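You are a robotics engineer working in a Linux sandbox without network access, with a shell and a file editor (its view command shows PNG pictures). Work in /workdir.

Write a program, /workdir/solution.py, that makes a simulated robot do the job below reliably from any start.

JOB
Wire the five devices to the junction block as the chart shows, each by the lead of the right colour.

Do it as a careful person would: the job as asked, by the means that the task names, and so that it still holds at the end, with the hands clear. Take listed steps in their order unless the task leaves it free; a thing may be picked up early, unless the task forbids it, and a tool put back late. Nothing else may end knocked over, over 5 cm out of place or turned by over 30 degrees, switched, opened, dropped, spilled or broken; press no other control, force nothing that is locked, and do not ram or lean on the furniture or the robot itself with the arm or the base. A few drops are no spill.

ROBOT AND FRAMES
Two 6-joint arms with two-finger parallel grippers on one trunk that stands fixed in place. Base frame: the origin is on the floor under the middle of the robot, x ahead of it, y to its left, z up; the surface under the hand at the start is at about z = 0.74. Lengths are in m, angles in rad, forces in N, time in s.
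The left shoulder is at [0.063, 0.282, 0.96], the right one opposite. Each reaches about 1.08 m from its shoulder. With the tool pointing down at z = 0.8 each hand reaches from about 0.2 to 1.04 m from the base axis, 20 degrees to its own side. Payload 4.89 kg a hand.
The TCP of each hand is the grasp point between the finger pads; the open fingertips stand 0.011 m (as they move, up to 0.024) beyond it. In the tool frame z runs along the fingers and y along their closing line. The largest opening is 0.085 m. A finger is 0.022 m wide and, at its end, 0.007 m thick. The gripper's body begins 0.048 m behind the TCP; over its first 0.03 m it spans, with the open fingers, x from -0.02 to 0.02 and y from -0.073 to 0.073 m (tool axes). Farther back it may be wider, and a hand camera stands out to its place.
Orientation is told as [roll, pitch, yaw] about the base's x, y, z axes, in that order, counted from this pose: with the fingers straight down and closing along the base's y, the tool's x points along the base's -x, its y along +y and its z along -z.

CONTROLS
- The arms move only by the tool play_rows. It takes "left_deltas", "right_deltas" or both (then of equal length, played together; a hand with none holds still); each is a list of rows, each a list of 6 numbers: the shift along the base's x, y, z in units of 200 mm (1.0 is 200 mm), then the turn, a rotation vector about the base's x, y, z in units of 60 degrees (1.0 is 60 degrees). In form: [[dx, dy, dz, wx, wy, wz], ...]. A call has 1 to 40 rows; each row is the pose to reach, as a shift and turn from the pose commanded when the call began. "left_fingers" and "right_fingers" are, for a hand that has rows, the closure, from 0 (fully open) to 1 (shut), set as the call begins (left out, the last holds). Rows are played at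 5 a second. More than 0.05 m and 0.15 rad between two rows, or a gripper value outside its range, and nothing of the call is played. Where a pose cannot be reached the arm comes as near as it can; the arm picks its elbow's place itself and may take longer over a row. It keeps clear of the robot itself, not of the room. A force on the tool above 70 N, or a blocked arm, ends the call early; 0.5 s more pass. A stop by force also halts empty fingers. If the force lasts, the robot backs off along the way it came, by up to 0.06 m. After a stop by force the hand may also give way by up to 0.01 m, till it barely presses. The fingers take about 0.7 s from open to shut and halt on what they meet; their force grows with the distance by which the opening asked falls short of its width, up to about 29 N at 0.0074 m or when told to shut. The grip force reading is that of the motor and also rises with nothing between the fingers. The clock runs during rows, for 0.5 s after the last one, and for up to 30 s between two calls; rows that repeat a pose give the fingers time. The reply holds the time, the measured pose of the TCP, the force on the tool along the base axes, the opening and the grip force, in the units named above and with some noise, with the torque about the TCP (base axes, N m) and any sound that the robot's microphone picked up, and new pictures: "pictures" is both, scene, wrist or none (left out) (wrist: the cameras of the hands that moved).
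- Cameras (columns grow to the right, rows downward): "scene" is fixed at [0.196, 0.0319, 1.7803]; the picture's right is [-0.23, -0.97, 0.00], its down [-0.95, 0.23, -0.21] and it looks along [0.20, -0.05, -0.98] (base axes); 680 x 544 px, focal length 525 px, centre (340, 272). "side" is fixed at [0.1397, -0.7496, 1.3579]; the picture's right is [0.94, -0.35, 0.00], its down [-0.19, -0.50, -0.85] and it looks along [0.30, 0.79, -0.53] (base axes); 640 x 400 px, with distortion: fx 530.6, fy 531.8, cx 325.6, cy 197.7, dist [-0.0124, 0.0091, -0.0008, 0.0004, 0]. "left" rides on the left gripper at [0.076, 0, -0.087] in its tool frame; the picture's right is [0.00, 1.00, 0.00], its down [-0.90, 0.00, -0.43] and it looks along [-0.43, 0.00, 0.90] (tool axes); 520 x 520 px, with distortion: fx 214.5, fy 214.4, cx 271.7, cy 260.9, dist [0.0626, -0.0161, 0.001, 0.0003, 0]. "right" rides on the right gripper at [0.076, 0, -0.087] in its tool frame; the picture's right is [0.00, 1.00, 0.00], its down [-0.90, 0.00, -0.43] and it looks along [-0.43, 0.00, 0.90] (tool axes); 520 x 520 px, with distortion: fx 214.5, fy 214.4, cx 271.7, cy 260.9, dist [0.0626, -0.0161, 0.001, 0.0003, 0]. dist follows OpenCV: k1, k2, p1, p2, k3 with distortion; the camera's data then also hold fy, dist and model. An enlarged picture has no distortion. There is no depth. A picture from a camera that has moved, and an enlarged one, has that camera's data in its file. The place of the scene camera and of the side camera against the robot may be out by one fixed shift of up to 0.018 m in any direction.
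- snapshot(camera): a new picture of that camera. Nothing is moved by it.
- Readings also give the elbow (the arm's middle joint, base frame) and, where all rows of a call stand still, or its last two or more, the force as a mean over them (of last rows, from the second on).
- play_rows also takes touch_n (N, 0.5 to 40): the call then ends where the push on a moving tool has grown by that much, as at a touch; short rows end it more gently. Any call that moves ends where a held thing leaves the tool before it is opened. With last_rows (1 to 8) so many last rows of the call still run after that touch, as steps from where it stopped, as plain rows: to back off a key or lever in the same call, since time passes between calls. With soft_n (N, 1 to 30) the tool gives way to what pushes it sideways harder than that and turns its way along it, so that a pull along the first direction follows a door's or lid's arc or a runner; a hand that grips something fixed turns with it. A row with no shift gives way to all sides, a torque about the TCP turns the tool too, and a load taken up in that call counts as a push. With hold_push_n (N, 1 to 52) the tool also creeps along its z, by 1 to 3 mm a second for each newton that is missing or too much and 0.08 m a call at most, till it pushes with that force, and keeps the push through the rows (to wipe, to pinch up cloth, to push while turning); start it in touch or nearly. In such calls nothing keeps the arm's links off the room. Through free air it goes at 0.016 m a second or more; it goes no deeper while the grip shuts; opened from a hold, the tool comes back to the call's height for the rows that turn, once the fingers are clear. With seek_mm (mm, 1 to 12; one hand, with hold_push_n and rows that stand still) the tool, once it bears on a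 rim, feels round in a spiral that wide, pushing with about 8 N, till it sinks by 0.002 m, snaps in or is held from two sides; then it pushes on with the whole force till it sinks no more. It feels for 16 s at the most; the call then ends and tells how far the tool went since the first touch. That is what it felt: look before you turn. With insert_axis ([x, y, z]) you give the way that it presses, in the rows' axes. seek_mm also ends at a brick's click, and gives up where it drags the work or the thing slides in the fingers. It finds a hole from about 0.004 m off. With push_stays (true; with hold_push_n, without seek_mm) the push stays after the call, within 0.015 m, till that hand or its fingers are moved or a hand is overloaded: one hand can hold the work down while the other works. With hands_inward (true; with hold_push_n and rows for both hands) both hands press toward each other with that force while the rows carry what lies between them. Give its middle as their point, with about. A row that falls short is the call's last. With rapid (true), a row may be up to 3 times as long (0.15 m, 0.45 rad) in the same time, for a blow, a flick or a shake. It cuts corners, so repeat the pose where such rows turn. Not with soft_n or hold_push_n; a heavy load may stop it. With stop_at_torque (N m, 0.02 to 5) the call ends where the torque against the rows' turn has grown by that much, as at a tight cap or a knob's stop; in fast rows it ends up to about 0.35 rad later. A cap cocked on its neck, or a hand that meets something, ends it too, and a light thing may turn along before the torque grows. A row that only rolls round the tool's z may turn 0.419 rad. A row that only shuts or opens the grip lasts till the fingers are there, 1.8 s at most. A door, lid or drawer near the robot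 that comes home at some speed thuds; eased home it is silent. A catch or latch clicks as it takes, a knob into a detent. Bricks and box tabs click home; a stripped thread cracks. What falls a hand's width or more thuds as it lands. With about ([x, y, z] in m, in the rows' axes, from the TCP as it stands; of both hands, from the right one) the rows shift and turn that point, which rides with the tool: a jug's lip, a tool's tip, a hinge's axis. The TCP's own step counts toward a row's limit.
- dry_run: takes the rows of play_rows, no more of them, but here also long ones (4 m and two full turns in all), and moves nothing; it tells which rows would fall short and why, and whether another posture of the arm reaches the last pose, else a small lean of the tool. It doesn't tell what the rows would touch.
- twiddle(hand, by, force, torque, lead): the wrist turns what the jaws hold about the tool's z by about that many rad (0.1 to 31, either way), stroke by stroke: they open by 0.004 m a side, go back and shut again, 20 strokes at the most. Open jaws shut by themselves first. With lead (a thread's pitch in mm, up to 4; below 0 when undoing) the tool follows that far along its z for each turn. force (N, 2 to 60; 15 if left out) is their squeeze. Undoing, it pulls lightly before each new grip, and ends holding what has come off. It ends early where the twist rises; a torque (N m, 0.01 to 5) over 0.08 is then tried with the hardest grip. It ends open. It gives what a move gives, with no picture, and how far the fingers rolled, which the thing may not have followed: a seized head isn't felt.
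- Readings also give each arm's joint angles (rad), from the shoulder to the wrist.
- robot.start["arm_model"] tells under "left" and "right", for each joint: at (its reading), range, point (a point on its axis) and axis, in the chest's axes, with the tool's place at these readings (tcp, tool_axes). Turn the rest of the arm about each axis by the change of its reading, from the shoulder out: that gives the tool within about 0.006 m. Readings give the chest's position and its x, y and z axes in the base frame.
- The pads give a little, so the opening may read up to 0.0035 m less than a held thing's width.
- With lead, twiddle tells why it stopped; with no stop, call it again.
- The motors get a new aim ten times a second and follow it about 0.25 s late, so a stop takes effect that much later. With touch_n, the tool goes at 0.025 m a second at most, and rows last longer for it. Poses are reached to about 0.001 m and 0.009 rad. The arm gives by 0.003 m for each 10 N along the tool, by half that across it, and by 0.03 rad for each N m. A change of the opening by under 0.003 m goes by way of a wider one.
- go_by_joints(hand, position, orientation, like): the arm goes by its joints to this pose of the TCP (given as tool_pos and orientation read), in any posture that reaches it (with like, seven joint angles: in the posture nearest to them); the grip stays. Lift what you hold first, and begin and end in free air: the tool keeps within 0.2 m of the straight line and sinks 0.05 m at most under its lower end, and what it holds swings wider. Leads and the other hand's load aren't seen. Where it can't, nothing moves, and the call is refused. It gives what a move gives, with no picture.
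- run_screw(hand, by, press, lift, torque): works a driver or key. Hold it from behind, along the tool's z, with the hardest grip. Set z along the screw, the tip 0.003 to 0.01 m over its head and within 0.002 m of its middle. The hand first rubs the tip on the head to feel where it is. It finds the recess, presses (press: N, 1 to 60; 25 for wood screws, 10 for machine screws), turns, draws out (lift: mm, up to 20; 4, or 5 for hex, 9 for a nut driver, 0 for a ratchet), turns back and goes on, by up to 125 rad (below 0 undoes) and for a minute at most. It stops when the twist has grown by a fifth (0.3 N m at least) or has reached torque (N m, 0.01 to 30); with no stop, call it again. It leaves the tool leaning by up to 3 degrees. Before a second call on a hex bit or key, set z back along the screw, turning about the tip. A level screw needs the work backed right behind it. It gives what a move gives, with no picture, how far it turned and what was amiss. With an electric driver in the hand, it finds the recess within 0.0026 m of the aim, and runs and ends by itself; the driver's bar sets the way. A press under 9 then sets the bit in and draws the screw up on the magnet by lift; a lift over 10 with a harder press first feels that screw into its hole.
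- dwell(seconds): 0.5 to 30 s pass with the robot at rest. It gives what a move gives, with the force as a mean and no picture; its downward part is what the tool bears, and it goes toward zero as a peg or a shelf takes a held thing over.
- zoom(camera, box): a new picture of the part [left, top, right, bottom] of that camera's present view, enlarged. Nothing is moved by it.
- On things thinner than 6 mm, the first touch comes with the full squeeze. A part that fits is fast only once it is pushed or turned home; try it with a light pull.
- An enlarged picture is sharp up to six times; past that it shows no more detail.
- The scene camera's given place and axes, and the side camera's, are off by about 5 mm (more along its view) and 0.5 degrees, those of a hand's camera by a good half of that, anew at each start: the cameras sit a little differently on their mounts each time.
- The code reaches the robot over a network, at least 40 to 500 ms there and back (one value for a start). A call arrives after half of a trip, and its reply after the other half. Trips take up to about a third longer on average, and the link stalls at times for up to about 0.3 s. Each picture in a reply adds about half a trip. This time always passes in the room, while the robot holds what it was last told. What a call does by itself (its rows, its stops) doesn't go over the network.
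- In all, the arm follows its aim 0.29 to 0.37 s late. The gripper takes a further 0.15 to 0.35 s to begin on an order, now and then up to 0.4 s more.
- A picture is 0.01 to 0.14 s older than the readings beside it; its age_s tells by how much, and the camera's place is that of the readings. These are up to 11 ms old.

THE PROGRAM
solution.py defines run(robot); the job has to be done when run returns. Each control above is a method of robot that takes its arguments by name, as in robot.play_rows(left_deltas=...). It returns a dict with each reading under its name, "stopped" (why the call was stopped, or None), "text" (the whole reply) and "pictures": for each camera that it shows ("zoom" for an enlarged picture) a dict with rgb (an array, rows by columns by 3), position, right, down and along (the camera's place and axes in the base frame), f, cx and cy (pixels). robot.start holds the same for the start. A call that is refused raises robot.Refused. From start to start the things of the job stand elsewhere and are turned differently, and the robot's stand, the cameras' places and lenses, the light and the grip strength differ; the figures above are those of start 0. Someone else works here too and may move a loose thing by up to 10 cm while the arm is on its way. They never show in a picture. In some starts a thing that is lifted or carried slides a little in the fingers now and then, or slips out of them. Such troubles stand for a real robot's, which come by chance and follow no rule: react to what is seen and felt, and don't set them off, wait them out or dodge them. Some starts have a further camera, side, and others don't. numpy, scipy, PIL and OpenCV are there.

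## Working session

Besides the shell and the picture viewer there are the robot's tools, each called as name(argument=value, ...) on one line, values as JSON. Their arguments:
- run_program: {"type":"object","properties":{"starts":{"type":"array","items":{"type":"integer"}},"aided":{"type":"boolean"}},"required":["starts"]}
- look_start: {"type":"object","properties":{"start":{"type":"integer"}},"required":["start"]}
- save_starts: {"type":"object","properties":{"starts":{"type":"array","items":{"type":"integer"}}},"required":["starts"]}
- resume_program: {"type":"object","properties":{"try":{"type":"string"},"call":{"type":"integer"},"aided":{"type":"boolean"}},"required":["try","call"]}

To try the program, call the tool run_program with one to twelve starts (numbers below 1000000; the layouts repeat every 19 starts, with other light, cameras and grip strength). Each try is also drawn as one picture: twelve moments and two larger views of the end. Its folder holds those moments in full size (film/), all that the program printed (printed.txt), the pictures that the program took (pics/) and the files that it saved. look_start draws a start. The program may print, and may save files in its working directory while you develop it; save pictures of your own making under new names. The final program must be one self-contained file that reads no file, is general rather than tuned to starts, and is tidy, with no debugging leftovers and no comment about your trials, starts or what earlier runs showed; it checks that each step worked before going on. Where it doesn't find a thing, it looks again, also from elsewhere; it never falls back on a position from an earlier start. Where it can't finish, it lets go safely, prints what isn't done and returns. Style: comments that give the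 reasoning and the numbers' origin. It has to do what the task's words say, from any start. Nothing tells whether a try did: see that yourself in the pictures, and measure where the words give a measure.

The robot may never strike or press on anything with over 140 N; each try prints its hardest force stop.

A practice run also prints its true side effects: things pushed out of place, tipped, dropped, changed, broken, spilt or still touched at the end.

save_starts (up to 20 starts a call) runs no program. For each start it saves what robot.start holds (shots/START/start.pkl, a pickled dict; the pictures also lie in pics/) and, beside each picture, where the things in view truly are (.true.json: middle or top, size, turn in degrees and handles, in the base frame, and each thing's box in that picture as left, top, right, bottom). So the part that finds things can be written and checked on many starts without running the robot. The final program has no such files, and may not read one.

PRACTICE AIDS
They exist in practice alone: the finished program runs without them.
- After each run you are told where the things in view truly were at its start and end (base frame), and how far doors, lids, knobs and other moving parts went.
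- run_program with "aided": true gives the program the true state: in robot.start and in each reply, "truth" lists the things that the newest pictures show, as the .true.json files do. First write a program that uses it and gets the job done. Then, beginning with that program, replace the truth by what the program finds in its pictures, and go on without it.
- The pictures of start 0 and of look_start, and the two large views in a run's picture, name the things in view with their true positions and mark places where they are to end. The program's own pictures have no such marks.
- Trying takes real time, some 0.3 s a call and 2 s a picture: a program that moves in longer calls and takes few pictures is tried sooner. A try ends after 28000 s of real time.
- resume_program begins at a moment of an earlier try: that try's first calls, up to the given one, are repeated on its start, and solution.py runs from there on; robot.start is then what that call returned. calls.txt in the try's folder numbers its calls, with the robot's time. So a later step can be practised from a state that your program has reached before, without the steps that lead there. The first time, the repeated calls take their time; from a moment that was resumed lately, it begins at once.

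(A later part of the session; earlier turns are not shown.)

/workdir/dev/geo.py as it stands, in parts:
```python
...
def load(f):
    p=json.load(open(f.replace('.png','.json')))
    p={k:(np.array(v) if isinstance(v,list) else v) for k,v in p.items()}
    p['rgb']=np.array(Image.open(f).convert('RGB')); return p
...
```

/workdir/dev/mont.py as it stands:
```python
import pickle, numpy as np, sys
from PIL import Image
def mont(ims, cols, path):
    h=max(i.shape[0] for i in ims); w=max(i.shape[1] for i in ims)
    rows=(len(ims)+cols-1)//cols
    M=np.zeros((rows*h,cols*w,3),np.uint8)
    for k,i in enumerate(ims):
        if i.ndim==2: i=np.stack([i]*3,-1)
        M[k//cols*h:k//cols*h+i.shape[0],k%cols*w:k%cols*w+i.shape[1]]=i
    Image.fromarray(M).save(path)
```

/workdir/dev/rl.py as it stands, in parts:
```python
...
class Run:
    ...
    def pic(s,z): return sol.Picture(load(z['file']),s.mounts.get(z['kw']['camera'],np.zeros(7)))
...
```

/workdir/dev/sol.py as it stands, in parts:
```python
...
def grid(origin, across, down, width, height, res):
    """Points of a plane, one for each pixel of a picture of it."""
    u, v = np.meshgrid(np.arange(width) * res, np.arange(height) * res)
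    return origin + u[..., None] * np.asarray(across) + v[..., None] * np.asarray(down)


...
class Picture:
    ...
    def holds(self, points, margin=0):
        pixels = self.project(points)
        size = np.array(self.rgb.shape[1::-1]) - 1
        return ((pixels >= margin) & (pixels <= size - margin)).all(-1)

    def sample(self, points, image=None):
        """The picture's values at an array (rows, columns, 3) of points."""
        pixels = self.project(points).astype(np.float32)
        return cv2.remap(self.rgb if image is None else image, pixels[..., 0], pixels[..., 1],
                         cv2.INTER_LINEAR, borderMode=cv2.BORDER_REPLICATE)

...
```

```bash
cd /workdir/dev; cat src/50_job.py; cat debug.py
```

```text
# ------------------------------------------------------------------ the job

class Job:
    def __init__(self, robot):
        self.sounds = set()
        self.arms = [Arm(robot, hand, self.sounds) for hand in HANDS]
        self.arm = self.arms[1]
        self.row = None
        self.wiring = {}                        # colour: the numbers of its two sockets
        self.seats = {}                         # socket's number: the arm that saw its plug home, and where
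        self.failures = dict.fromkeys(TINTS, 0)     # rounds since a plug of that colour went in
        self.lead = None                        # the colour that is being wired
        self.chance = np.random.default_rng(0)

    # ---- moving about

    def park(self):
        rest = Pose((0.3, 0.62 * self.arm.side, 1.1))
        if np.linalg.norm(self.arm.pose.position - rest.position) > 0.02:
            self.go(rest, OPEN, rest=0)

    def use(self, arm):
        """Only one arm at a time is over the table."""
        if arm is not self.arm:
            self.park()
        self.arm = arm

    def go(self, target, opening=None, rest=2):
        """Move to a pose by the lowest way on which the hand keeps clear of the row."""
        arm, way = self.arm, [target]
        if self.row:
            outline = hand_outline(max(arm.width, opening or 0))
            if opening and self.row.clearance(arm.pose.points(outline)) < 0.005:
                arm.move([arm.pose.raised_to(self.row.table + 0.2)], rest=0)    # no room to open here
            rooms = [self.row.clearance(pose.points(outline)) for pose in (arm.pose, target)]
            for height in (0.0, 0.12, 0.16, 0.21, 0.33):
                z = self.row.table + height
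                way = [arm.pose.raised_to(z), target.raised_to(z), target]
                if all(self.row.clearance(pose.points(outline)) > min(*rooms, 0.025) - 0.001
                       for pose in steps([arm.pose] + way, 0.02, 0.15)):
                    break
        return arm.move(way, opening, rest=rest)

    def choose_arm(self, way):
        """Use an arm that reaches all these poses; False if neither does.

        A wrist turns 2 rad toward its own side at the most; else the nearer arm is the better.
        """
        yaw = way[0].yaw
        side = -yaw if abs(yaw) > 1.75 else np.mean([pose.position[1] for pose in way]) + 0.1 * self.arm.side
        for arm in sorted(self.arms, key=lambda arm: -side * arm.side):
            self.use(arm)
            if arm.reaches(way):
                return True
        return False

    # ---- looking

    def survey(self):
        """Find the sockets, and with their help the errors of the two hand cameras."""
        self.use(self.arms[0])
        self.go(Pose((0.42, 0, 1.0), 0, 0.75), OPEN)
        ports = find_ports([self.arm.zoom(left, 50, 280) for left in (0, 240)])
        centre, left = ports.mean(0), unit((ports[0] - ports[-1]) * [1, 1, 0])
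        yaw = np.arctan2(-left[0], left[1])
        pictures = []
        for arm in self.arms:
            self.use(arm)
            for along, turn, lean in ((0.04, 0.55, 0.45), (0.0, -0.55, 0.85), (0.29, 0.5, 0.85), (0.29, -0.5, 0.45)):
                target = centre + arm.side * along * left
                self.go(viewpoint(target, 0.26, 0.3 + lean, yaw + arm.side * turn, lean))
                pictures.append((arm.hand, arm.look(target, 270)))

        def refine(sockets):
            rings = [(hand, picture, k, measure_ring(picture, socket, left, 0.012))
                     for hand, picture in pictures for k, socket in enumerate(sockets)]
            return fit_sockets([(hand, picture, k, picture.project(ring))
                                for hand, picture, k, ring in rings if ring is not None], sockets)

        ports = refine(ports)[1]
        devices = find_device_sockets([picture for _, picture in pictures], ports)
        first = int(((devices - centre) @ left > 0).sum())
        mounts, sockets, miss = refine(np.insert(devices, first, ports, 0))
        for arm in self.arms:
            arm.mount = mounts[arm.hand]
        self.row = Row(sockets, first)
        note("row", *sockets[[0, 4, -1]], round(miss, 5))

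    def read_chart(self):
        self.go(placed(CAMERA, self.row.point(-0.16, 0, 0.34), self.row.yaw, 0.9), OPEN)
        for box in ((50, 20, 420), (30, 90, 240), (250, 90, 240)):
            self.arm.zoom(*box)
        for device, colour, port in zip(self.row.devices, ("yellow", "blue", "red", "green", "white"), (2, 5, 7, 3, 6)):
            self.wiring[colour] = sorted((device, self.row.ports[port - 1]))

    def overview(self, along=0.0):
        if along:
            self.use(self.arms[along < 0])
        self.go(Pose(self.row.point(-0.17, along, 0.34), self.row.yaw, 0.1), OPEN)
        middle = self.row.point(-0.2, along, 0)
        return TableView([self.arm.zoom(left, 15, 280) for left in (0, 240)], self.row,
                         middle - [0.24, 0.55, 0], middle + [0.24, 0.55, 0], 0.001)

    def close_view(self, point, yaw):
        """A look from straight above, where the height of a thing does not shift its place."""
        self.go(viewpoint(point, 0.29, 0.0, yaw, 0.0), OPEN)
        return TableView([self.arm.look(point, 130)], self.row, point - 0.09, point + 0.09, 0.0005)

    def inspect(self, k):
        """How far the plug in socket k stands out; None if the socket is empty."""
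        seat = self.row.seat(k)
        self.go(viewpoint(seat, 0.26, 0.6, self.row.yaw, 0.25))
        return seated_plug(self.arm.look(seat, 87), seat, self.row.yaw)

    # ---- handling

    def take(self, pose, opening, least, most, squeeze=0.0):
        """Lower the fingers to this pose and shut them; True if they hold something that wide."""
        arm = self.arm
        pose = Pose(pose.position, arm.pose.yaw + wrap(pose.yaw - arm.pose.yaw), pose.lean)
        self.go(pose.shifted(0.05 * UP), opening, rest=1)
        arm.move([pose.shifted(0.022 * UP)], rest=1)
        arm.move([pose], step=0.002, rest=2, touch_n=4)
        high = arm.pose.position[2] - pose.position[2]
        if high < 0.005:                    # a cable under a fingertip keeps it 3 mm up
            arm.grip(squeeze)
        note("   take high", round(high, 4), "width", arm.width)
        if high < 0.005 and least < arm.width < most:
            return True
        self.let_go(opening)
        return False

    def let_go(self, opening=0.022):
        self.arm.relax()
        self.arm.grip(opening)
        self.arm.move([self.arm.pose.shifted(-0.06 * self.arm.pose.axes[:, 2])], step=0.02, rest=0)

    def socket_for(self, plug, view):
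        """The left plug of a pair goes to the left socket, so that the cable gets no twist."""
        free = [k for k in self.wiring[plug.colour] if k not in self.row.filled]
        others = [other for other in view.plugs_of(plug.colour) if other is not plug]
        return free[-1] if others and plug.local(others[0].centre)[1] > 0 else free[0]

    def connect(self, plug, view):
        """Take a plug and put it in. False if it lies so that it can't be taken."""
        k, grip = self.socket_for(plug, view), plug_grip(view, plug, 0.5)
        ready = placed(HELD, self.row.seat(k) - 0.02 * self.row.inward, self.row.yaw, LEAN)
        if not grip or not self.choose_arm([grip.pose.shifted(0.15 * UP), grip.pose, ready]):
            return False
        close = self.close_view(plug.centre, plug.yaw)
        near = [other for other in close.plugs_of(plug.colour)
                if np.linalg.norm(other.centre - plug.centre) < 0.012 and other.axis @ plug.axis > 0.8]
        if not near:                        # someone has moved it, or it is not to be made out there
            note("   gone")
            return self.failures[plug.colour] % 2 == 1
        grip = plug_grip(close, near[0], 0.35)
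        if not grip:
            return False
        if not self.take(grip.pose, grip.opening, 0.012, 0.0155):
            return self.failures[plug.colour] % 2 == 1
        held = self.arm.pose.local(near[0].centre) * [1, 0, 1]
        self.arm.move([self.arm.pose.shifted(0.06 * UP)], step=0.02, rest=0)
        if self.insert(k, held):
            self.let_go()
            self.row.filled[k] = plug.colour
            self.seats[k] = self.arm, self.inspect(k)
            self.failures[plug.colour] = 0
        elif self.arm.width > 0.002:
            self.lay_down(view, plug)
        return True

    def insert(self, k, held):
        """Carry the held plug to socket k and push it in till it clicks."""
        arm, row, lean = self.arm, self.row, LEAN
        self.go(placed(held, row.seat(k) - 0.06 * row.inward + 0.03 * UP, row.yaw, lean))
        if arm.width < 0.012:
            note("   lost", arm.width)
            return False
        expected = arm.pose.points(held)
        centre, pitch, score = held_plug(arm.look(expected, 90), expected, arm.pose.yaw)
        note("   to", k, "held", 1000 * (centre - expected), round(pitch, 3), round(score, 2))
        if score < 0.45 or not -0.45 < pitch < 0.1:
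            return False
        # The picture is good to 1 mm and 0.02 rad, like the grasp: only a clear difference counts.
        if abs(pitch) < 0.05 and np.linalg.norm(centre - expected) < 0.003:
            centre, pitch = expected, 0.0
        pin = centre + COLLAR_END * (np.cos(pitch) * heading(arm.pose.yaw) + np.sin(pitch) * UP)
        home = placed(arm.pose.local(pin) * [1, 0, 1], row.sockets[k], row.yaw, lean - min(pitch, 0))
        if row.clearance(home.points(hand_outline(arm.width))) < 0.001:
            note("   no room")
            return False
        ready = home.shifted(-0.018 * row.inward)
        arm.move([ready], step=0.02, rest=2)
        self.sounds.discard("snap")
        self.push(home, 15)
        if "snap" not in self.sounds and (home.position - arm.pose.position) @ row.inward < 0.006:
            self.push(home, 20)
        if "snap" not in self.sounds:       # the pin is on the rim: feel for the hole
            arm.stay(5, hold_push_n=17, seek_mm=4, insert_axis=row.inward.tolist())
            note("   sought", arm.width, arm.force, arm.pose.position - home.position, self.sounds)
            arm.relax()
        if "snap" not in self.sounds:
            arm.move([arm.pose.shifted(-0.025 * row.inward)], step=0.003)
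            return False
        return True

    def push(self, home, force):
        """The latch takes at 12 N at the most, and at about 25 N the plug slides in the pads."""
        self.arm.move([home.shifted(0.01 * self.row.inward)], step=0.001, rest=2, touch_n=force)
        note("   pushed", self.arm.width, self.arm.force, self.arm.pose.position - home.position, self.sounds)

    def lay_down(self, view, plug):
        """Put a plug that is badly held on a clear spot nearby, to be taken anew."""
        spots, costs = view.spots(view.clutter(plug.colour, plug))
        spot = spots[np.argmin(costs + 2 * np.linalg.norm(spots - self.arm.pose.position, axis=1))]
        pose = placed(HELD, spot + 0.008 * UP, self.row.yaw, LEAN)
        note("   lay down", spot)
        self.arm.move([self.arm.pose.shifted(0.03 * UP - 0.02 * self.row.inward)], step=0.02, rest=0)
        self.go(pose.shifted(0.04 * UP), rest=0)
        self.arm.move([pose], step=0.005, touch_n=4)
        self.let_go()

    def shift(self, ends):
        """Pinch the cable of one of these free ends, and lay that end on a clear spot."""
        # What has not helped is not done over and over: chance plays a growing part in the choice.
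        noise = 0.06 * (self.failures[self.lead] - 1)
        shifts = sorted((shift for end in ends for shift in end.shifts()),
                        key=lambda shift: shift.cost + noise * self.chance.random())
        for _ in range(15):
            if not shifts:
                break
            best = shifts[0]
            if self.choose_arm([best.grip.pose.shifted(0.15 * UP), best.grip.pose] + best.way):
                return self.carry_out(best)
            shifts = [shift for shift in shifts
                      if shift.turn != best.turn or np.linalg.norm(shift.point - best.point) > 0.04]
        note("   no pinch")

    def carry_out(self, shift):
        arm = self.arm
        note("   shift", shift.info, round(shift.cost, 2), shift.grip.pose.values[:4], "->", shift.way[-1].values[:4], "top", round(shift.way[2].position[2], 3))
        view = self.close_view(shift.point, shift.grip.pose.yaw)
        found = view.on_cable(shift.colour, shift.point, shift.yaw)
        if not found:
            note("   no cable there")
            return
        course = found[0] + np.outer([-0.02, 0.02], heading(found[1]))
        grip = cable_grip(view, view.clutter(shift.colour, None, course), found[0], shift.yaw, shift.turn)
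        note("   close", round(grip.room, 3), round(grip.crowding, 2))
        if grip.room > 0.002 and self.take(grip.pose, grip.opening, 0.002, 0.007, 0.001):
            # A latch lets go at 9 N, so a lead that has caught on another is brought back.
            if not arm.move(shift.way, step=0.005, touch_n=4) and arm.width > 0.002:
                arm.move([arm.pose.shifted(0.3 * (shift.way[1].position - arm.pose.position)), shift.way[0]], step=0.02)
            self.let_go(0.018)

    # ---- the work, step by step

    def check_row(self):
        """Look at every plug that was put in, and press home those that have been drawn out a bit."""
        row = self.row
        self.sounds.discard("pop")
        for k in sorted(row.filled, key=lambda k: (self.seats[k][0] is not self.arm, k)):
            arm, seat = self.seats[k]
            self.use(arm)
            for _ in range(3):
                out = self.inspect(k)
                note("   check", k, out, seat)
                if out is None or out - (seat or 0) < 0.0007:
                    break
                home = placed(HELD, row.seat(k), row.yaw, LEAN)
                if self.take(home.shifted(-out * row.inward), 0.022, 0.012, 0.0155):
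                    self.push(home, 17)
                    self.let_go()
            if out is None:
                del row.filled[k]

    def unwired(self):
        return [colour for colour in self.wiring if len(self.row.holding(colour)) < 2]

    def urgency(self, colour, view):
        """Leads are wired from the row outward, since each one comes to lie on those farther out.

        One that is begun is finished first, unless another may slide off the table or it won't go.
        """
        depths = [self.row.local(plug.centre)[0] for plug in view.plugs_of(colour)] or [self.row.edge + 0.03]
        begun = bool(self.row.holding(colour))
        at_edge = not begun and min(depths) < self.row.edge + 0.025
        return max(depths) + (begun or colour == self.lead) + 2 * at_edge - 3 * (self.failures[colour] // 7)

    def work_on(self, colour, view):
        """One step with this lead: put a plug in, or else lay it so that it can be taken."""
        row = self.row
        if not view.plugs_of(colour):
            end = FreeEnd(view, colour) if row.holding(colour) else None
            if not end or row.local(end.points[0])[0] > row.edge + 0.02:        # not over the edge
                sides = (self.overview(along) for along in (0.3 * self.arm.side, -0.3 * self.arm.side))
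                view = next((side for side in sides if side.plugs_of(colour)), view)
            if not view.plugs_of(colour):
                return self.shift([end] if end else [])
        plugs = sorted(view.plugs_of(colour), key=lambda plug: -row.local(plug.centre)[0])
        if not any(self.connect(plug, view) for plug in plugs):
            self.shift([FreeEnd(view, colour, plug) for plug in plugs])

    def wire(self):
        self.row.edge = self.overview().near_edge()
        note("edge", self.row.edge)
        for _ in range(40):
            if "pop" in self.sounds or not self.unwired():
                self.check_row()
            if not self.unwired():
                return
            view = self.overview()
            self.lead = max(self.unwired(), key=lambda colour: self.urgency(colour, view))
            self.failures[self.lead] += 1
            note("ROUND", _, self.lead, self.failures[self.lead], "clock", self.arm.robot.clock)
            self.work_on(self.lead, view)


def run(robot):
    job = Job(robot)
    job.survey()
    job.read_chart()
    job.wire()
    job.overview()
    job.park()
    print(job.row.filled)


# ---- development aids
import pickle
np.set_printoptions(precision=4, suppress=True, linewidth=200)
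_LOG = []
_NOTES = []


def note(*a):
    _NOTES.append(f"{len(_LOG):4d} " + " ".join(str(x) for x in a))


class _Spy:
    def __init__(self, robot):
        self.robot, self.start, self.n = robot, robot.start, 0
        self.Refused, self.clock = robot.Refused, 0

    def __getattr__(self, name):
        def call(**kw):
            r = getattr(self.robot, name)(**kw)
            self.n += 1
            self.clock = r.get("clock", self.clock)
            if r.get("heard"):
                note("      heard", self.n, r["heard"])
            if r.get("stopped"):
                note("      stopped", self.n, str(r["stopped"])[:90])
            if name == "dry_run" and "fall short" in r["text"]:
                note("      dry", r["text"][:200].replace("\n", " "))
            e = {k: v for k, v in r.items() if k not in ("pictures", "text", "arm_model")}
            e["pictures"] = {k: {a: b for a, b in p.items() if a != "rgb"} for k, p in (r.get("pictures") or {}).items()}
            _LOG.append((self.n, name, kw, e))
            return r
        return call


_run, _job_init = run, Job.__init__
_JOBS = []


def _init(self, robot):
    _job_init(self, robot)
    _JOBS.append(self)


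Job.__init__ = _init


def run(robot):
    try:
        _run(_Spy(robot))
    finally:
        job = _JOBS[-1]
        open("notes.txt", "w").write("\n".join(_NOTES) + "\n")
        pickle.dump(dict(log=_LOG, sockets=job.row and job.row.sockets, mounts={a.hand: a.mount for a in job.arms}), open("log.pkl", "wb"))
```

```bash
cd /workdir; cat dev/rl.py dev/t_plan.py dev/t_tr.py; grep -vE "heard.*snap|seated|pushed" runs/014_start6/notes.txt | sed -n 1,400p | cut -c1-200 | awk '/ROUND 13/{p=1} p' | head -90
```

```text
"""run log access"""
from geo import *
import sol,sys
sol.note=print
np.set_printoptions(precision=4,suppress=True,linewidth=200)
class Run:
    def __init__(s,name):
        s.dir=glob.glob(f'../runs/{name}')[0]
        d=pickle.load(open(s.dir+'/log.pkl','rb'));s.log=d['log'];s.mounts=d['mounts'];s.sockets=d['sockets']
        s.row=sol.Row(s.sockets,3) if s.sockets is not None else None
        fs=sorted(glob.glob(s.dir+'/pics/*zoom.png'),key=lambda f:int(f.split('/')[-1].split('_')[0]))
        z=[e for e in s.log if e[1]=='zoom']
        s.z=[dict(n=i+1,file=f,kw=e[2],r=e[3],size=e[2]['box'][2]-e[2]['box'][0]) for f,(i,e) in zip(fs,[(i,e) for i,e in enumerate(s.log) if e[1]=='zoom'])]
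    def pic(s,z): return sol.Picture(load(z['file']),s.mounts.get(z['kw']['camera'],np.zeros(7)))
    def overviews(s):
        o=[z for z in s.z[10:] if z['size']==280]
        return list(zip(o[::2],o[1::2]))
    def view(s,pair):
        m=s.row.point(-0.2,0,0)
        return sol.TableView([s.pic(z) for z in pair],s.row,m-[0.24,0.55,0],m+[0.24,0.55,0],0.001)
def plan(im): return np.ascontiguousarray(np.clip(im,0,255).astype(np.uint8).transpose(1,0,2)[::-1,::-1])
if __name__=='__main__':
    R=Run(sys.argv[1]);ims=[]
    ov=R.overviews();sel=[int(a) for a in sys.argv[2:]] or range(min(len(ov),15))
    for i in sel:
        pair=ov[i]
        m=R.row.point(-0.2,0,0)
        pts=sol.grid(m+[0.23,0.5,0.004],(0,-1,0),(-1,0,0),625,290,0.0016)
        im=np.zeros((290,625,3),np.uint8)
        for z in pair:
            p=R.pic(z);h=p.holds(pts,1);im[h]=np.clip(p.sample(pts)[h]*1.3,0,255)
        cv2.putText(im,f"{i} n={pair[0]['n']}",(4,280),0,0.55,(0,255,0),1);ims.append(im)
    mont(ims,3,'../v/a.png')
from rl import *
import time
R=Run(sys.argv[1]);ov=R.overviews();R.row.edge=-0.345
ims=[]
for a in sys.argv[2:]:
    i,colour,*f=a.split(':');R.row.filled=eval('{'+f[0].replace('=',':')+'}') if f else {}
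    t=time.time();v=R.view(ov[int(i)]);t1=time.time()-t
    plugs=v.plugs_of(colour)
    for p in plugs: sol.plug_grip(v,p,0.5)
    t=time.time();ends=[sol.FreeEnd(v,colour,p) for p in plugs] or [sol.FreeEnd(v,colour)]
    S=sorted((s for e in ends for s in e.shifts()),key=lambda s:s.cost);print(a,len(S),round(t1,1),round(time.time()-t,1),[(s.info,round(s.cost,2)) for s in S[:2]])
    im=np.clip(v.rgb*1.3,0,255).astype(np.uint8).copy()
    P=lambda x:tuple(np.round(((x-v.origin)[:2])/v.res).astype(int).tolist())
    for s,c in zip(S[:1],((255,0,255),)):
        loc=s.grip.pose.local(s.point);pts=[s.point]+[w.points(loc) for w in s.way]
        for p,q in zip(pts,pts[1:]): cv2.line(im,P(p),P(q),c,1)
        cv2.circle(im,P(s.point),4,c,1);y=s.yaw+s.info[-1]
        cv2.arrowedLine(im,P(pts[-1]),P(pts[-1]+(0.05+0.005*s.info[0])*sol.heading(y)),(0,255,255),2)
    ims.append(plan(im)[:,150:-150].copy())
mont(ims,2,'../v/a.png')
from rl import *
R=Run(sys.argv[1]);col=sys.argv[2];lo,hi=int(sys.argv[3]),int(sys.argv[4])
for n,nm,kw,r in R.log[lo:hi]:
    if nm=='zoom': print(n,r.get('clock'),[t['centre'] for t in r.get('truth',[]) if t['name']==col+' plug'])
 257 ROUND 13 blue 5 clock 626.7
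 257    blue plug [ 0.4436 -0.2003  0.7474] 2.22 score 1.58 room 0.045 crowding 0.54 covered 0
 259    shift (5, 3.7, 0.0, 0.0, np.float64(0.06), np.float64(-0.75)) 0.16 [ 0.4709 -0.2381  0.7662 -0.2299] -> [ 0.4892 -0.2462  0.7722 -1.5799] top 0.803
 261    close 0.045 0.0
 265    take high 0.001 width 0.0025
 271 ROUND 14 blue 6 clock 665.5
 271    blue plug [ 0.4591 -0.2026  0.7474] 2.17 score 1.57 room 0.045 crowding 0.18 covered 0
 274    blue plug [ 0.4573 -0.2022  0.7474] 2.19 score 1.59 room 0.045 crowding 0.26 covered 0
 278    take high 0.0006 width 0.0139
 281    to 1 held [-0.5997 -0.0488  3.5747] -0.153 0.79
 282       stopped 283 stopped in row 12 (right hand): the force on the tool changed by as much as was asked; the
 283       stopped 284 stopped in row 5 (right hand): it sank and bears again, or is held from two sides; the com
 284    sought 0.0139 [-1.3  0.4 -0.3] [ 0.0015 -0.0004  0.0017] {'snap'}
 291 ROUND 15 red 1 clock 714.7
 291    red plug [0.4138 0.1394 0.7474] -0.38 score 1.58 room 0.045 crowding 0.0 covered 0
 295    red plug [0.4142 0.1411 0.7474] -0.36 score 1.6 room 0.045 crowding 0.0 covered 0
 299    take high -0.0003 width 0.0141
 302    to 2 held [-0.3939 -0.1581 -0.1781] 0.005 0.85
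 303       stopped 304 stopped in row 27 (left hand): the force on the tool changed by as much as was asked; the 
 311 ROUND 16 red 1 clock 762.7
 312    shift (5, 3.1, 0.0, 0.0, np.float64(0.26), np.float64(1.25)) 0.56 [0.34   0.1868 0.7662 0.3604] -> [0.4268 0.2571 0.7722 1.6104] top 0.939
 314    close 0.045 0.0
 318    take high 0.0002 width 0.0028
 318       stopped 319 stopped in row 9 (left hand): the force on the tool changed by as much as was asked; the c
 326 ROUND 17 red 2 clock 796.3
 327    shift (5, 3.1, 0.0, 0.0, np.float64(0.26), np.float64(1.25)) 0.56 [0.3401 0.194  0.7662 0.3604] -> [0.4268 0.2571 0.7722 1.6104] top 0.939
 329    close 0.045 0.0
 333    take high -0.0 width 0.0022
 333       stopped 334 stopped in row 5 (left hand): the force on the tool changed by as much as was asked; the c
 341 ROUND 18 red 3 clock 828.6
 342    shift (8, 3.7, 0.0, 0.0, np.float64(0.31), np.float64(1.5)) 0.69 [0.3499 0.2064 0.7662 0.6904] -> [0.4459 0.2673 0.7722 1.5904] top 0.947
 344    close 0.045 0.0
 348    take high 0.0002 width 0.0036
 348       stopped 349 stopped in row 7 (left hand): the force on the tool changed by as much as was asked; the c
 356 ROUND 19 red 4 clock 862.4
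 357    shift (8, 3.1, 0.0, 0.0, np.float64(0.24), np.float64(1.25)) 0.55 [0.3447 0.2226 0.7662 0.5404] -> [0.4031 0.2371 0.7722 1.7904] top 0.939
 359    no cable there
 362 ROUND 20 red 5 clock 875.6
 363    shift (8, 0, 0.0, 0.0, np.float64(0.21), np.float64(1.0)) 0.55 [ 0.3434  0.2205  0.7662 -2.4211] -> [ 0.4184  0.2378  0.7722 -1.4211] top 0.939
 365    no cable there
 368 ROUND 21 red 6 clock 893.5
 369    shift (8, 0, 0.0, 0.0, np.float64(0.22), np.float64(1.0)) 0.56 [ 0.343   0.2214  0.7662 -2.5111] -> [ 0.4226  0.2548  0.7722 -1.5111] top 0.939
 371    no cable there
 374 ROUND 22 red 7 clock 911.7
 375    shift (8, 2.5, 0.0, 0.0, np.float64(0.21), np.float64(1.0)) 0.56 [0.3449 0.2218 0.7662 0.1204] -> [0.418  0.2399 0.7722 1.7204] top 0.939
 377    no cable there
 380 ROUND 23 red 8 clock 924.6
 381       dry right hand would fall short: row 8, 9 (row 8: joint 6 at its end (1 is at the shoulder); short by 0.004 m and 0.401 rad; another posture of the arm reaches the last pose)
 382       dry left hand would fall short: row 4, 5, 6, 7, 8 (row 4: joint 6 at its end (1 is at the shoulder); short by 0.024 m and 0.157 rad; another posture of the arm reaches the last pose)
 384    shift (8, 0.6, 0.0, 0.0, np.float64(0.24), np.float64(1.25)) 0.63 [ 0.3433  0.2212  0.7662 -2.0011] -> [ 0.4036  0.235   0.7722 -1.3511] top 0.939
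 386    no cable there
 389 ROUND 24 red 9 clock 946.2
 390    shift (8, 0, 0.0, 0.0, np.float64(0.21), np.float64(1.0)) 0.55 [ 0.3434  0.2214  0.7662 -2.4211] -> [ 0.4184  0.2378  0.7722 -1.4211] top 0.939
 392    no cable there
 395 ROUND 25 red 10 clock 963.3
 396    shift (11, 3.7, 0.0, 0.0, np.float64(0.3), np.float64(1.5)) 0.69 [0.3572 0.2304 0.7662 0.8704] -> [0.4643 0.3427 0.7722 1.7704] top 0.951
 398    no cable there
 401 ROUND 26 red 11 clock 977.3
 402    shift (8, 3.1, 0.0, 0.0, np.float64(0.21), np.float64(1.0)) 0.52 [0.3447 0.2223 0.7662 0.7204] -> [0.418  0.2399 0.7722 1.7204] top 0.939
 404    no cable there
 407 ROUND 27 red 12 clock 991.5
 408    shift (8, -0.6, 0.0, 0.0, np.float64(0.21), np.float64(1.0)) 0.62 [ 0.3435  0.2215  0.7662 -3.0211] -> [ 0.4184  0.2378  0.7722 -1.4211] top 0.939
 410    no cable there
 413 ROUND 28 red 13 clock 1011.5
 414    shift (8, 3.1, 0.0, 0.0, np.float64(0.21), np.float64(1.0)) 0.52 [0.3448 0.2218 0.7662 0.7204] -> [0.418  0.2399 0.7722 1.7204] top 0.939
 416    no cable there
 419 ROUND 29 red 14 clock 1025.0
 420    shift (8, 2.5, 0.0, 0.0, np.float64(0.21), np.float64(1.0)) 0.56 [0.3454 0.2218 0.7662 0.1204] -> [0.418  0.2399 0.7722 1.7204] top 0.939
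 422    no cable there
 425 ROUND 30 red 15 clock 1039.2
 426    shift (11, 3.1, 0.0, 0.0, np.float64(0.3), np.float64(1.5)) 0.62 [0.3578 0.2301 0.7662 0.2704] -> [0.4643 0.3427 0.7722 1.7704] top 0.951
 428    no cable there
 431 ROUND 31 red 16 clock 1053.3
 432    shift (8, 0, 0.0, 0.0, np.float64(0.24), np.float64(1.25)) 0.59 [ 0.3427  0.2218  0.7662 -2.6011] -> [ 0.4036  0.235   0.7722 -1.3511] top 0.939
 434    no cable there
 437 ROUND 32 red 17 clock 1071.6
 438    shift (8, 3.7, 0.0, 0.0, np.float64(0.21), np.float64(1.0)) 0.58 [0.3444 0.2226 0.7662 1.3204] -> [0.418  0.2399 0.7722 1.7204] top 0.939
 440    no cable there
 443 ROUND 33 red 18 clock 1087.1
 444       dry right hand would fall short: row 8, 9 (row 8: joint 6 at its end (1 is at the shoulder); short by 0.008 m and 0.593 rad; another posture of the arm reaches the last pose)
 446    shift (11, -0.6, 0.0, 0.0, np.float64(0.3), np.float64(1.5)) 0.73 [0.3557 0.23   0.7662 2.812 ] -> [0.4648 0.3407 0.7722 4.912 ] top 0.951
 448    no cable there
 451 ROUND 34 red 19 clock 1111.8
 452    shift (8, 0.6, 0.0, 0.0, np.float64(0.22), np.float64(1.0)) 0.61 [ 0.3435  0.2211  0.7662 -1.9111] -> [ 0.4226  0.2548  0.7722 -1.5111] top 0.939
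 454    no cable there
 457 ROUND 35 red 20 clock 1128.8
 458    shift (8, -0.6, 0.0, 0.0, np.float64(0.21), np.float64(1.0)) 0.62 [ 0.3431  0.2213  0.7662 -3.0211] -> [ 0.4184  0.2378  0.7722 -1.4211] top 0.939
 460    no cable there
 463 ROUND 36 red 21 clock 1148.5
 464    shift (8, 3.1, 0.0, 0.0, np.float64(0.21), np.float64(1.0)) 0.52 [0.3449 0.2222 0.7662 0.7204] -> [0.418  0.2399 0.7722 1.7204] top 0.939
```

```bash
cd /workdir/dev; python rl.py 014_start6 16 17 18 19 20 21; python - <<'E'
from rl import *
R=Run('014_start6')
for n,nm,kw,r in R.log[300:362]:
    t=[ (t['centre']) for t in r.get('truth',[]) if t['name']=='red plug']
    print(n,nm,r.get('left_tool_pos'),r.get('left_wrist_force'),r.get('left_grip_width'),len(kw.get('left_deltas',[])),kw.get('touch_n'),t if nm=='zoom' else '', str(r.get('stopped'))[:30])
print(R.row.centre)
E
```

```text
301 play_rows [0.572, 0.1815, 0.8318] [-0.6, -0.3, -0.4] 0.0138 9 None  None
302 zoom None None None 0 None [[0.339, 0.304, 0.528], [0.582, 0.181, 0.812]] None
303 play_rows [0.6146, 0.1799, 0.801] [0.5, -0.3, -0.2] 0.0138 5 None  None
304 play_rows [0.6347, 0.1799, 0.8001] [-1.5, 0.5, -0.1] 0.0138 31 15  stopped in row 27 (left hand):
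305 play_rows [0.6354, 0.1792, 0.7994] [0.6, 0.3, 0.4] 0.0217 6 None  None
306 play_rows [0.612, 0.179, 0.8532] [-0.4, 0.8, -0.5] 0.0217 3 None  None
307 play_rows [0.5896, 0.179, 0.9291] [0.1, 0.1, -0.2] 0.0217 6 None  None
308 zoom None None None 0 None [[0.273, 0.169, 0.55], [0.645, 0.18, 0.78]] None
309 play_rows [0.4882, -0.0115, 1.0791] [0.6, 0.1, 0.6] 0.0848 11 None  None
310 zoom None None None 0 None [[0.273, 0.169, 0.55], [0.645, 0.18, 0.78]] None
311 zoom None None None 0 None [[0.273, 0.169, 0.55], [0.645, 0.18, 0.78]] None
312 dry_run None None None 7 None  None
313 play_rows [0.4107, 0.214, 0.9435] [-0.7, -0.4, -0.4] 0.0848 11 None  None
314 zoom None None None 0 None [[0.273, 0.169, 0.55], [0.645, 0.18, 0.78]] None
315 play_rows [0.3437, 0.1756, 0.8183] [0.5, 0.2, 0.4] 0.0153 7 None  None
316 play_rows [0.3436, 0.1751, 0.7889] [0.2, 0.1, -0.5] 0.0153 2 None  None
317 play_rows [0.3438, 0.1755, 0.7664] [-1.0, 0.1, -0.4] 0.0153 14 4  None
318 play_rows [0.3438, 0.1755, 0.7665] [0.7, 0.6, 0.0] 0.0028 6 None  None
319 play_rows [0.3421, 0.1876, 0.7854] [2.5, 0.6, -0.1] 0.0028 38 4  stopped in row 9 (left hand): 
320 play_rows [0.3414, 0.1862, 0.7709] [4.2, 0.1, -0.7] 0.0028 3 None  None
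321 play_rows [0.3417, 0.186, 0.7706] [3.5, -0.4, -0.8] 0.0028 2 None  None
322 play_rows [0.3402, 0.1863, 0.7706] [0.3, 0.3, -0.2] 0.0173 6 None  None
323 play_rows [0.3332, 0.1833, 0.8302] [-0.4, 0.9, -1.2] 0.0173 3 None  None
324 play_rows [0.4893, -0.0113, 1.0777] [-0.4, -0.8, -1.0] 0.0847 13 None  None
325 zoom None None None 0 None [[0.275, 0.171, 0.553], [0.645, 0.18, 0.78]] None
326 zoom None None None 0 None [[0.275, 0.171, 0.553], [0.645, 0.18, 0.78]] None
327 dry_run None None None 8 None  None
328 play_rows [0.4071, 0.2214, 0.9445] [-1.8, -0.9, -0.3] 0.0847 11 None  None
329 zoom None None None 0 None [[0.275, 0.171, 0.553], [0.645, 0.18, 0.78]] None
330 play_rows [0.3468, 0.1796, 0.8166] [-0.1, -0.1, 0.1] 0.0155 7 None  None
331 play_rows [0.3462, 0.1791, 0.7873] [0.2, 0.2, -0.1] 0.0155 2 None  None
332 play_rows [0.3454, 0.1797, 0.7662] [0.9, -0.4, -0.3] 0.0155 13 4  None
333 play_rows [0.3454, 0.1797, 0.7662] [-0.9, 1.4, 0.0] 0.0022 6 None  None
334 play_rows [0.3437, 0.1908, 0.77] [3.1, -0.4, 1.1] 0.0022 38 4  stopped in row 5 (left hand): 
335 play_rows [0.3412, 0.194, 0.7698] [8.5, -1.0, -0.2] 0.0022 3 None  None
336 play_rows [0.3423, 0.1938, 0.7699] [5.0, -0.6, 0.0] 0.0022 2 None  None
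337 play_rows [0.344, 0.1933, 0.7699] [0.0, 0.0, -0.7] 0.0174 6 None  None
338 play_rows [0.3366, 0.1917, 0.8297] [0.6, 0.2, 0.9] 0.0174 3 None  None
339 play_rows [0.4892, -0.0092, 1.0798] [0.0, 0.6, -0.3] 0.0853 13 None  None
340 zoom None None None 0 None [[0.278, 0.18, 0.555], [0.645, 0.181, 0.78]] None
341 zoom None None None 0 None [[0.277, 0.177, 0.555], [0.645, 0.181, 0.78]] None
342 dry_run None None None 8 None  None
343 play_rows [0.4092, 0.2528, 0.9443] [-0.4, -0.5, 0.3] 0.0853 12 None  None
344 zoom None None None 0 None [[0.277, 0.179, 0.555], [0.645, 0.181, 0.78]] None
345 play_rows [0.3531, 0.1851, 0.8183] [0.2, -0.4, 0.2] 0.0317 7 None  None
346 play_rows [0.3524, 0.1853, 0.7884] [0.0, 0.1, -0.3] 0.0317 2 None  None
347 play_rows [0.3505, 0.1872, 0.7664] [-0.8, 0.3, 0.6] 0.0317 14 4  None
348 play_rows [0.3517, 0.1874, 0.7662] [0.9, -0.2, -0.4] 0.0036 6 None  None
349 play_rows [0.3503, 0.2054, 0.7709] [5.4, -0.6, -0.7] 0.0043 38 4  stopped in row 7 (left hand): 
350 play_rows [0.3499, 0.2074, 0.7699] [6.5, -0.4, 0.7] 0.0043 3 None  None
351 play_rows [0.351, 0.2071, 0.7701] [3.9, -0.3, 0.2] 0.0043 2 None  None
352 play_rows [0.3505, 0.2071, 0.7702] [0.2, 0.1, -0.8] 0.0181 6 None  None
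353 play_rows [0.3452, 0.2027, 0.8304] [0.3, 0.5, -0.7] 0.0181 4 None  None
354 play_rows [0.4879, -0.0103, 1.08] [-0.1, 1.1, -0.2] 0.0851 13 None  None
355 zoom None None None 0 None [[0.283, 0.185, 0.567], [0.644, 0.181, 0.78]] None
356 zoom None None None 0 None [[0.283, 0.185, 0.567], [0.644, 0.181, 0.78]] None
357 dry_run None None None 8 None  None
358 play_rows [0.4089, 0.2603, 0.9461] [0.5, 0.0, 0.0] 0.0851 12 None  None
359 zoom None None None 0 None [[0.283, 0.185, 0.567], [0.644, 0.181, 0.78]] None
360 play_rows [0.4902, -0.0085, 1.0787] [0.4, -1.1, 0.3] 0.0851 12 None  None
361 zoom None None None 0 None [[0.283, 0.185, 0.567], [0.644, 0.181, 0.78]] None
362 zoom None None None 0 None [[0.283, 0.185, 0.567], [0.644, 0.181, 0.78]] None
[ 0.6594 -0.0097  0.7804]
```

View /workdir/v/a.png

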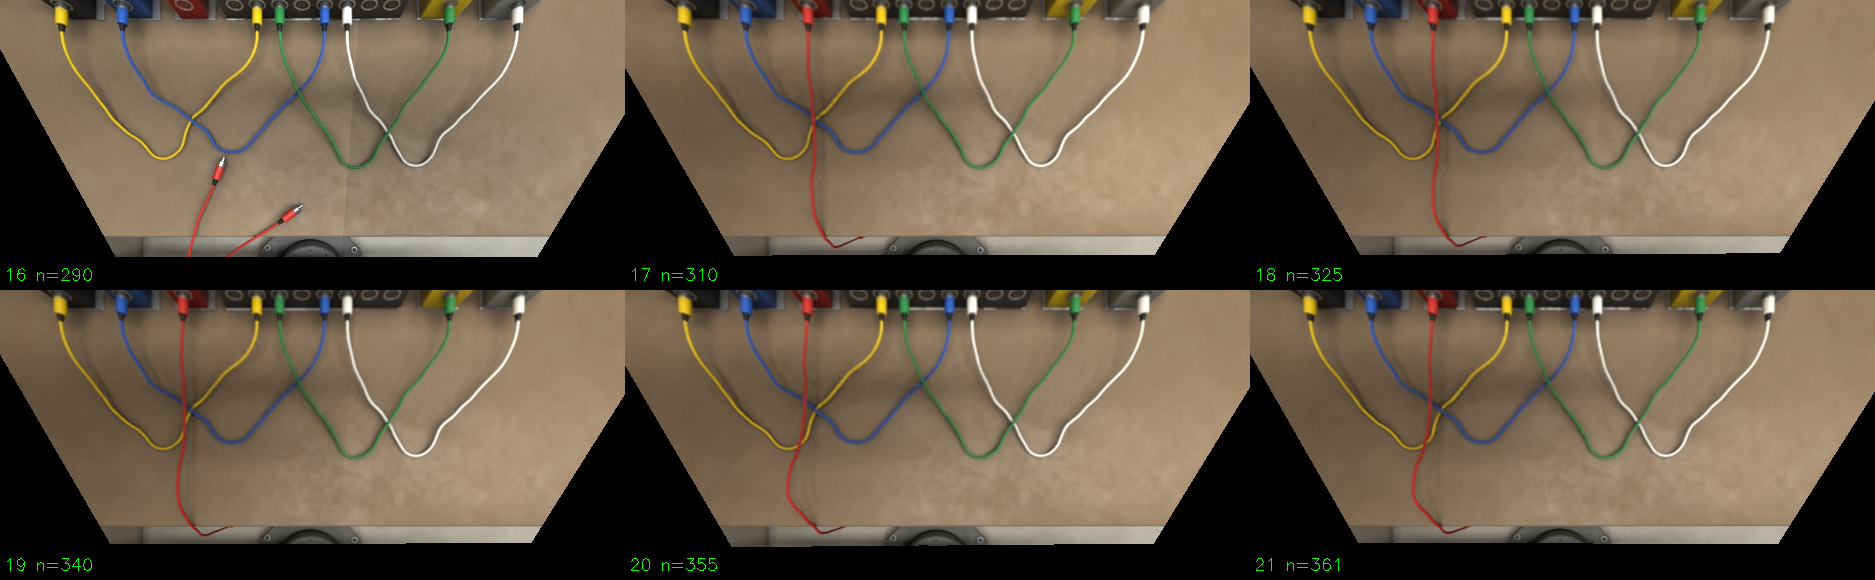

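```bash
cd /workdir/dev; python - <<'E'
from rl import *
R=Run('014_start6')
ims=[]
for z in R.z:
    if z['n'] in (314,329,344,359,365,398):
        p=R.pic(z);c=np.array([0.36,0.2,0.742])
        pts=sol.grid(c+[0.1,0.1,0],(0,-1,0),(-1,0,0),400,400,0.0005)
        im=np.zeros((400,400,3),np.uint8);h=p.holds(pts,1);im[h]=np.clip(p.sample(pts)[h]*1.3,0,255)
        cv2.putText(im,f"n={z['n']} cam {p.position.round(3)}",(4,20),0,0.5,(0,255,0),1)
        cv2.line(im,(200,190),(200,210),(0,255,255));cv2.line(im,(190,200),(210,200),(0,255,255))
        ims.append(im)
mont(ims,3,'../v/a.png')
E
ls ../runs/014_start6/ ../runs/014_start6/film
```

```text
../runs/014_start6/:
calls.txt
film
film.png
log.pkl
notes.txt
pics
printed.txt
solution.py

../runs/014_start6/film:
00_0s.png
01_43s.png
02_95s.png
03_125s.png
04_194s.png
05_278s.png
06_392s.png
07_552s.png
08_763s.png
09_894s.png
10_1046s.png
11_1217s.png
```

View /workdir/v/a.png

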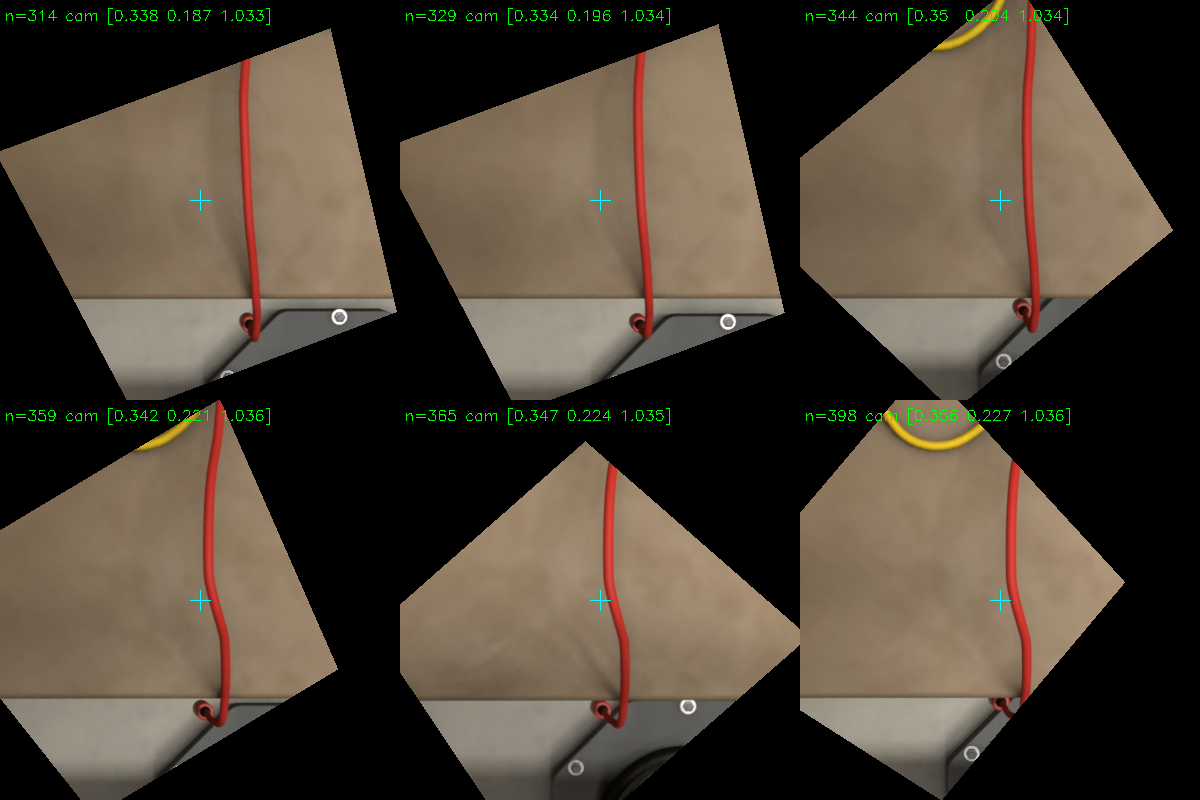

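```bash
cd /workdir/dev; python - <<'E'
from rl import *
ims=[]
for name in ('014_start1','014_start6'):
    R=Run(name)
    for z in R.z[10:13]:
        p=R.pic(z);print(p.rgb.shape,p.f,p.position,z['kw'])
        ims.append(cv2.resize(p.rgb.astype(np.uint8)[::-1,::-1],(600,600),interpolation=cv2.INTER_AREA))
mont(ims,3,'../v/a.png')
E
cat geo.py | head -60; python -c "
import json;print(json.dumps(json.load(open('/workdir/shots/3/pics/000_scene.true.json')))[:3000])"
```

```text
(520, 520, 3) 279.6032014531664 [ 0.3902 -0.0073  1.0809] {'camera': 'right', 'box': [50, 20, 470, 440]}
(520, 520, 3) 479.9114198352578 [ 0.3902 -0.0074  1.0808] {'camera': 'right', 'box': [30, 90, 270, 330]}
(520, 520, 3) 480.1134452698338 [ 0.3902 -0.0074  1.0808] {'camera': 'right', 'box': [250, 90, 490, 330]}
(520, 520, 3) 280.0597290067748 [ 0.4966 -0.0098  1.0805] {'camera': 'right', 'box': [50, 20, 470, 440]}
(520, 520, 3) 480.69500451993747 [ 0.4966 -0.0097  1.0805] {'camera': 'right', 'box': [30, 90, 270, 330]}
(520, 520, 3) 480.89735981546255 [ 0.4966 -0.0097  1.0805] {'camera': 'right', 'box': [250, 90, 490, 330]}
import json, numpy as np, cv2, glob, pickle
from PIL import Image
from mont import mont
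def load(f):
    p=json.load(open(f.replace('.png','.json')))
    p={k:(np.array(v) if isinstance(v,list) else v) for k,v in p.items()}
    p['rgb']=np.array(Image.open(f).convert('RGB')); return p
def proj(p,X):
    X=np.asarray(X,float); d=X-p['position']
    x=d@p['right']/(d@p['along']); y=d@p['down']/(d@p['along'])
    if 'dist' in p and p['dist'] is not None:
        k1,k2,p1,p2,k3=p['dist']; r2=x*x+y*y; s=1+k1*r2+k2*r2**2+k3*r2**3
        x,y=x*s+2*p1*x*y+p2*(r2+2*x*x), y*s+p1*(r2+2*y*y)+2*p2*x*y
    return np.stack([p['f']*x+p['cx'],p.get('fy',p['f'])*y+p['cy']],-1)
def rect(p,O,U,V,w,h,res):
    u,v=np.meshgrid(np.arange(w)*res,np.arange(h)*res)
    X=np.array(O)+u[...,None]*np.array(U)+v[...,None]*np.array(V)
    q=proj(p,X).astype(np.float32)
    return cv2.remap(p['rgb'],q[...,0],q[...,1],cv2.INTER_CUBIC)
def ray(p,uv):
    K=np.array([[p['f'],0,p['cx']],[0,p.get('fy',p['f']),p['cy']],[0,0,1]])
    n=cv2.undistortPoints(np.array(uv,float).reshape(-1,1,2),K,p.get('dist'))[0,0]
    d=n[0]*p['right']+n[1]*p['down']+p['along']; return d/np.linalg.norm(d)
def tri(obs):
    A=np.zeros((3,3));b=np.zeros(3)
    for p,uv in obs:
        d=ray(p,uv);M=np.eye(3)-np.outer(d,d);A+=M;b+=M@p['position']
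    return np.linalg.solve(A,b)
{"time_s": 0.0, "things": [{"name": "yellow lead", "centre": [0.435, 0.133, 0.743], "corners": [[0.402, 0.235, 0.742], [0.43, 0.01, 0.747], [0.474, 0.016, 0.747], [0.437, 0.24, 0.742]], "top_z": 0.747, "box": [243, 269, 364, 299]}, {"name": "yellow plug", "centre": [0.433, -0.013, 0.747], "size": [0.014, 0.014, 0.05], "yaw": 130.0, "tilt": 91, "foot_top_z": [0.74, 0.755], "box": [364, 286, 390, 294]}, {"name": "yellow plug", "centre": [0.477, -0.007, 0.747], "size": [0.014, 0.014, 0.05], "yaw": 54.0, "tilt": 91, "foot_top_z": [0.74, 0.755], "box": [363, 265, 388, 273]}, {"name": "blue lead", "centre": [0.341, -0.169, 0.743], "corners": [[0.305, -0.051, 0.747], [0.338, -0.275, 0.742], [0.373, -0.267, 0.742], [0.349, -0.046, 0.747]], "top_z": 0.747, "box": [392, 329, 514, 359]}, {"name": "blue plug", "centre": [0.303, -0.029, 0.747], "size": [0.014, 0.014, 0.05], "yaw": 29.0, "tilt": 91, "foot_top_z": [0.739, 0.755], "box": [367, 353, 393, 361]}, {"name": "blue plug", "centre": [0.347, -0.024, 0.747], "size": [0.014, 0.014, 0.05], "yaw": 59.0, "tilt": 91, "foot_top_z": [0.74, 0.755], "box": [366, 330, 392, 338]}, {"name": "red lead", "centre": [0.296, 0.289, 0.744], "corners": [[0.271, 0.395, 0.742], [0.269, 0.16, 0.747], [0.317, 0.178, 0.748], [0.304, 0.396, 0.742]], "top_z": 0.748, "box": [162, 325, 277, 366]}, {"name": "red plug", "centre": [0.266, 0.138, 0.747], "size": [0.014, 0.014, 0.05], "yaw": 79.0, "tilt": 91, "foot_top_z": [0.74, 0.755], "box": [276, 362, 302, 373]}, {"name": "red plug", "centre": [0.312, 0.156, 0.748], "size": [0.014, 0.014, 0.05], "yaw": -163.0, "tilt": 88, "foot_top_z": [0.739, 0.756], "box": [270, 337, 295, 349]}, {"name": "green lead", "centre": [0.36, 0.223, 0.744], "corners": [[0.333, 0.323, 0.747], [0.362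, 0.106, 0.747], [0.386, 0.1, 0.747], [0.37, 0.328, 0.743]], "top_z": 0.747, "box": [192, 302, 315, 332]}, {"name": "green plug", "centre": [0.367, 0.084, 0.747], "size": [0.014, 0.014, 0.05], "yaw": 27.0, "tilt": 91, "foot_top_z": [0.739, 0.755], "box": [311, 314, 337, 323]}, {"name": "green plug", "centre": [0.386, 0.078, 0.747], "size": [0.014, 0.014, 0.05], "yaw": 6.0, "tilt": 91, "foot_top_z": [0.738, 0.756], "box": [315, 305, 341, 313]}, {"name": "white lead", "centre": [0.488, -0.285, 0.743], "corners": [[0.427, -0.177, 0.747], [0.507, -0.39, 0.742], [0.537, -0.376, 0.742], [0.469, -0.163, 0.747]], "top_z": 0.747, "box": [456, 256, 574, 302]}, {"name": "white plug", "centre": [0.42, -0.156, 0.747], "size": [0.014, 0.014, 0.05], "yaw": 159.0, "tilt": 91, "foot_top_z": [0.739, 0.755], "box": [438, 299, 463, 309]}, {"name": "white plug", "centre": [0.461, -0.141, 0.747], "size": [0.014, 0.014, 0.05], "yaw": 51.0, "tilt": 91, "foot_top_z": [0.739, 0.755], "box": [432, 278, 457, 288]}, {"name": "wiring chart", "centre": [0.765, 0.039, 0.873], "size": [0.42, 0.193, 0.265], "yaw": -93.0, "tilt": 0, "foot_top_z": [0.74, 1.005], "box": [258, 24, 490, 194]}]}
```

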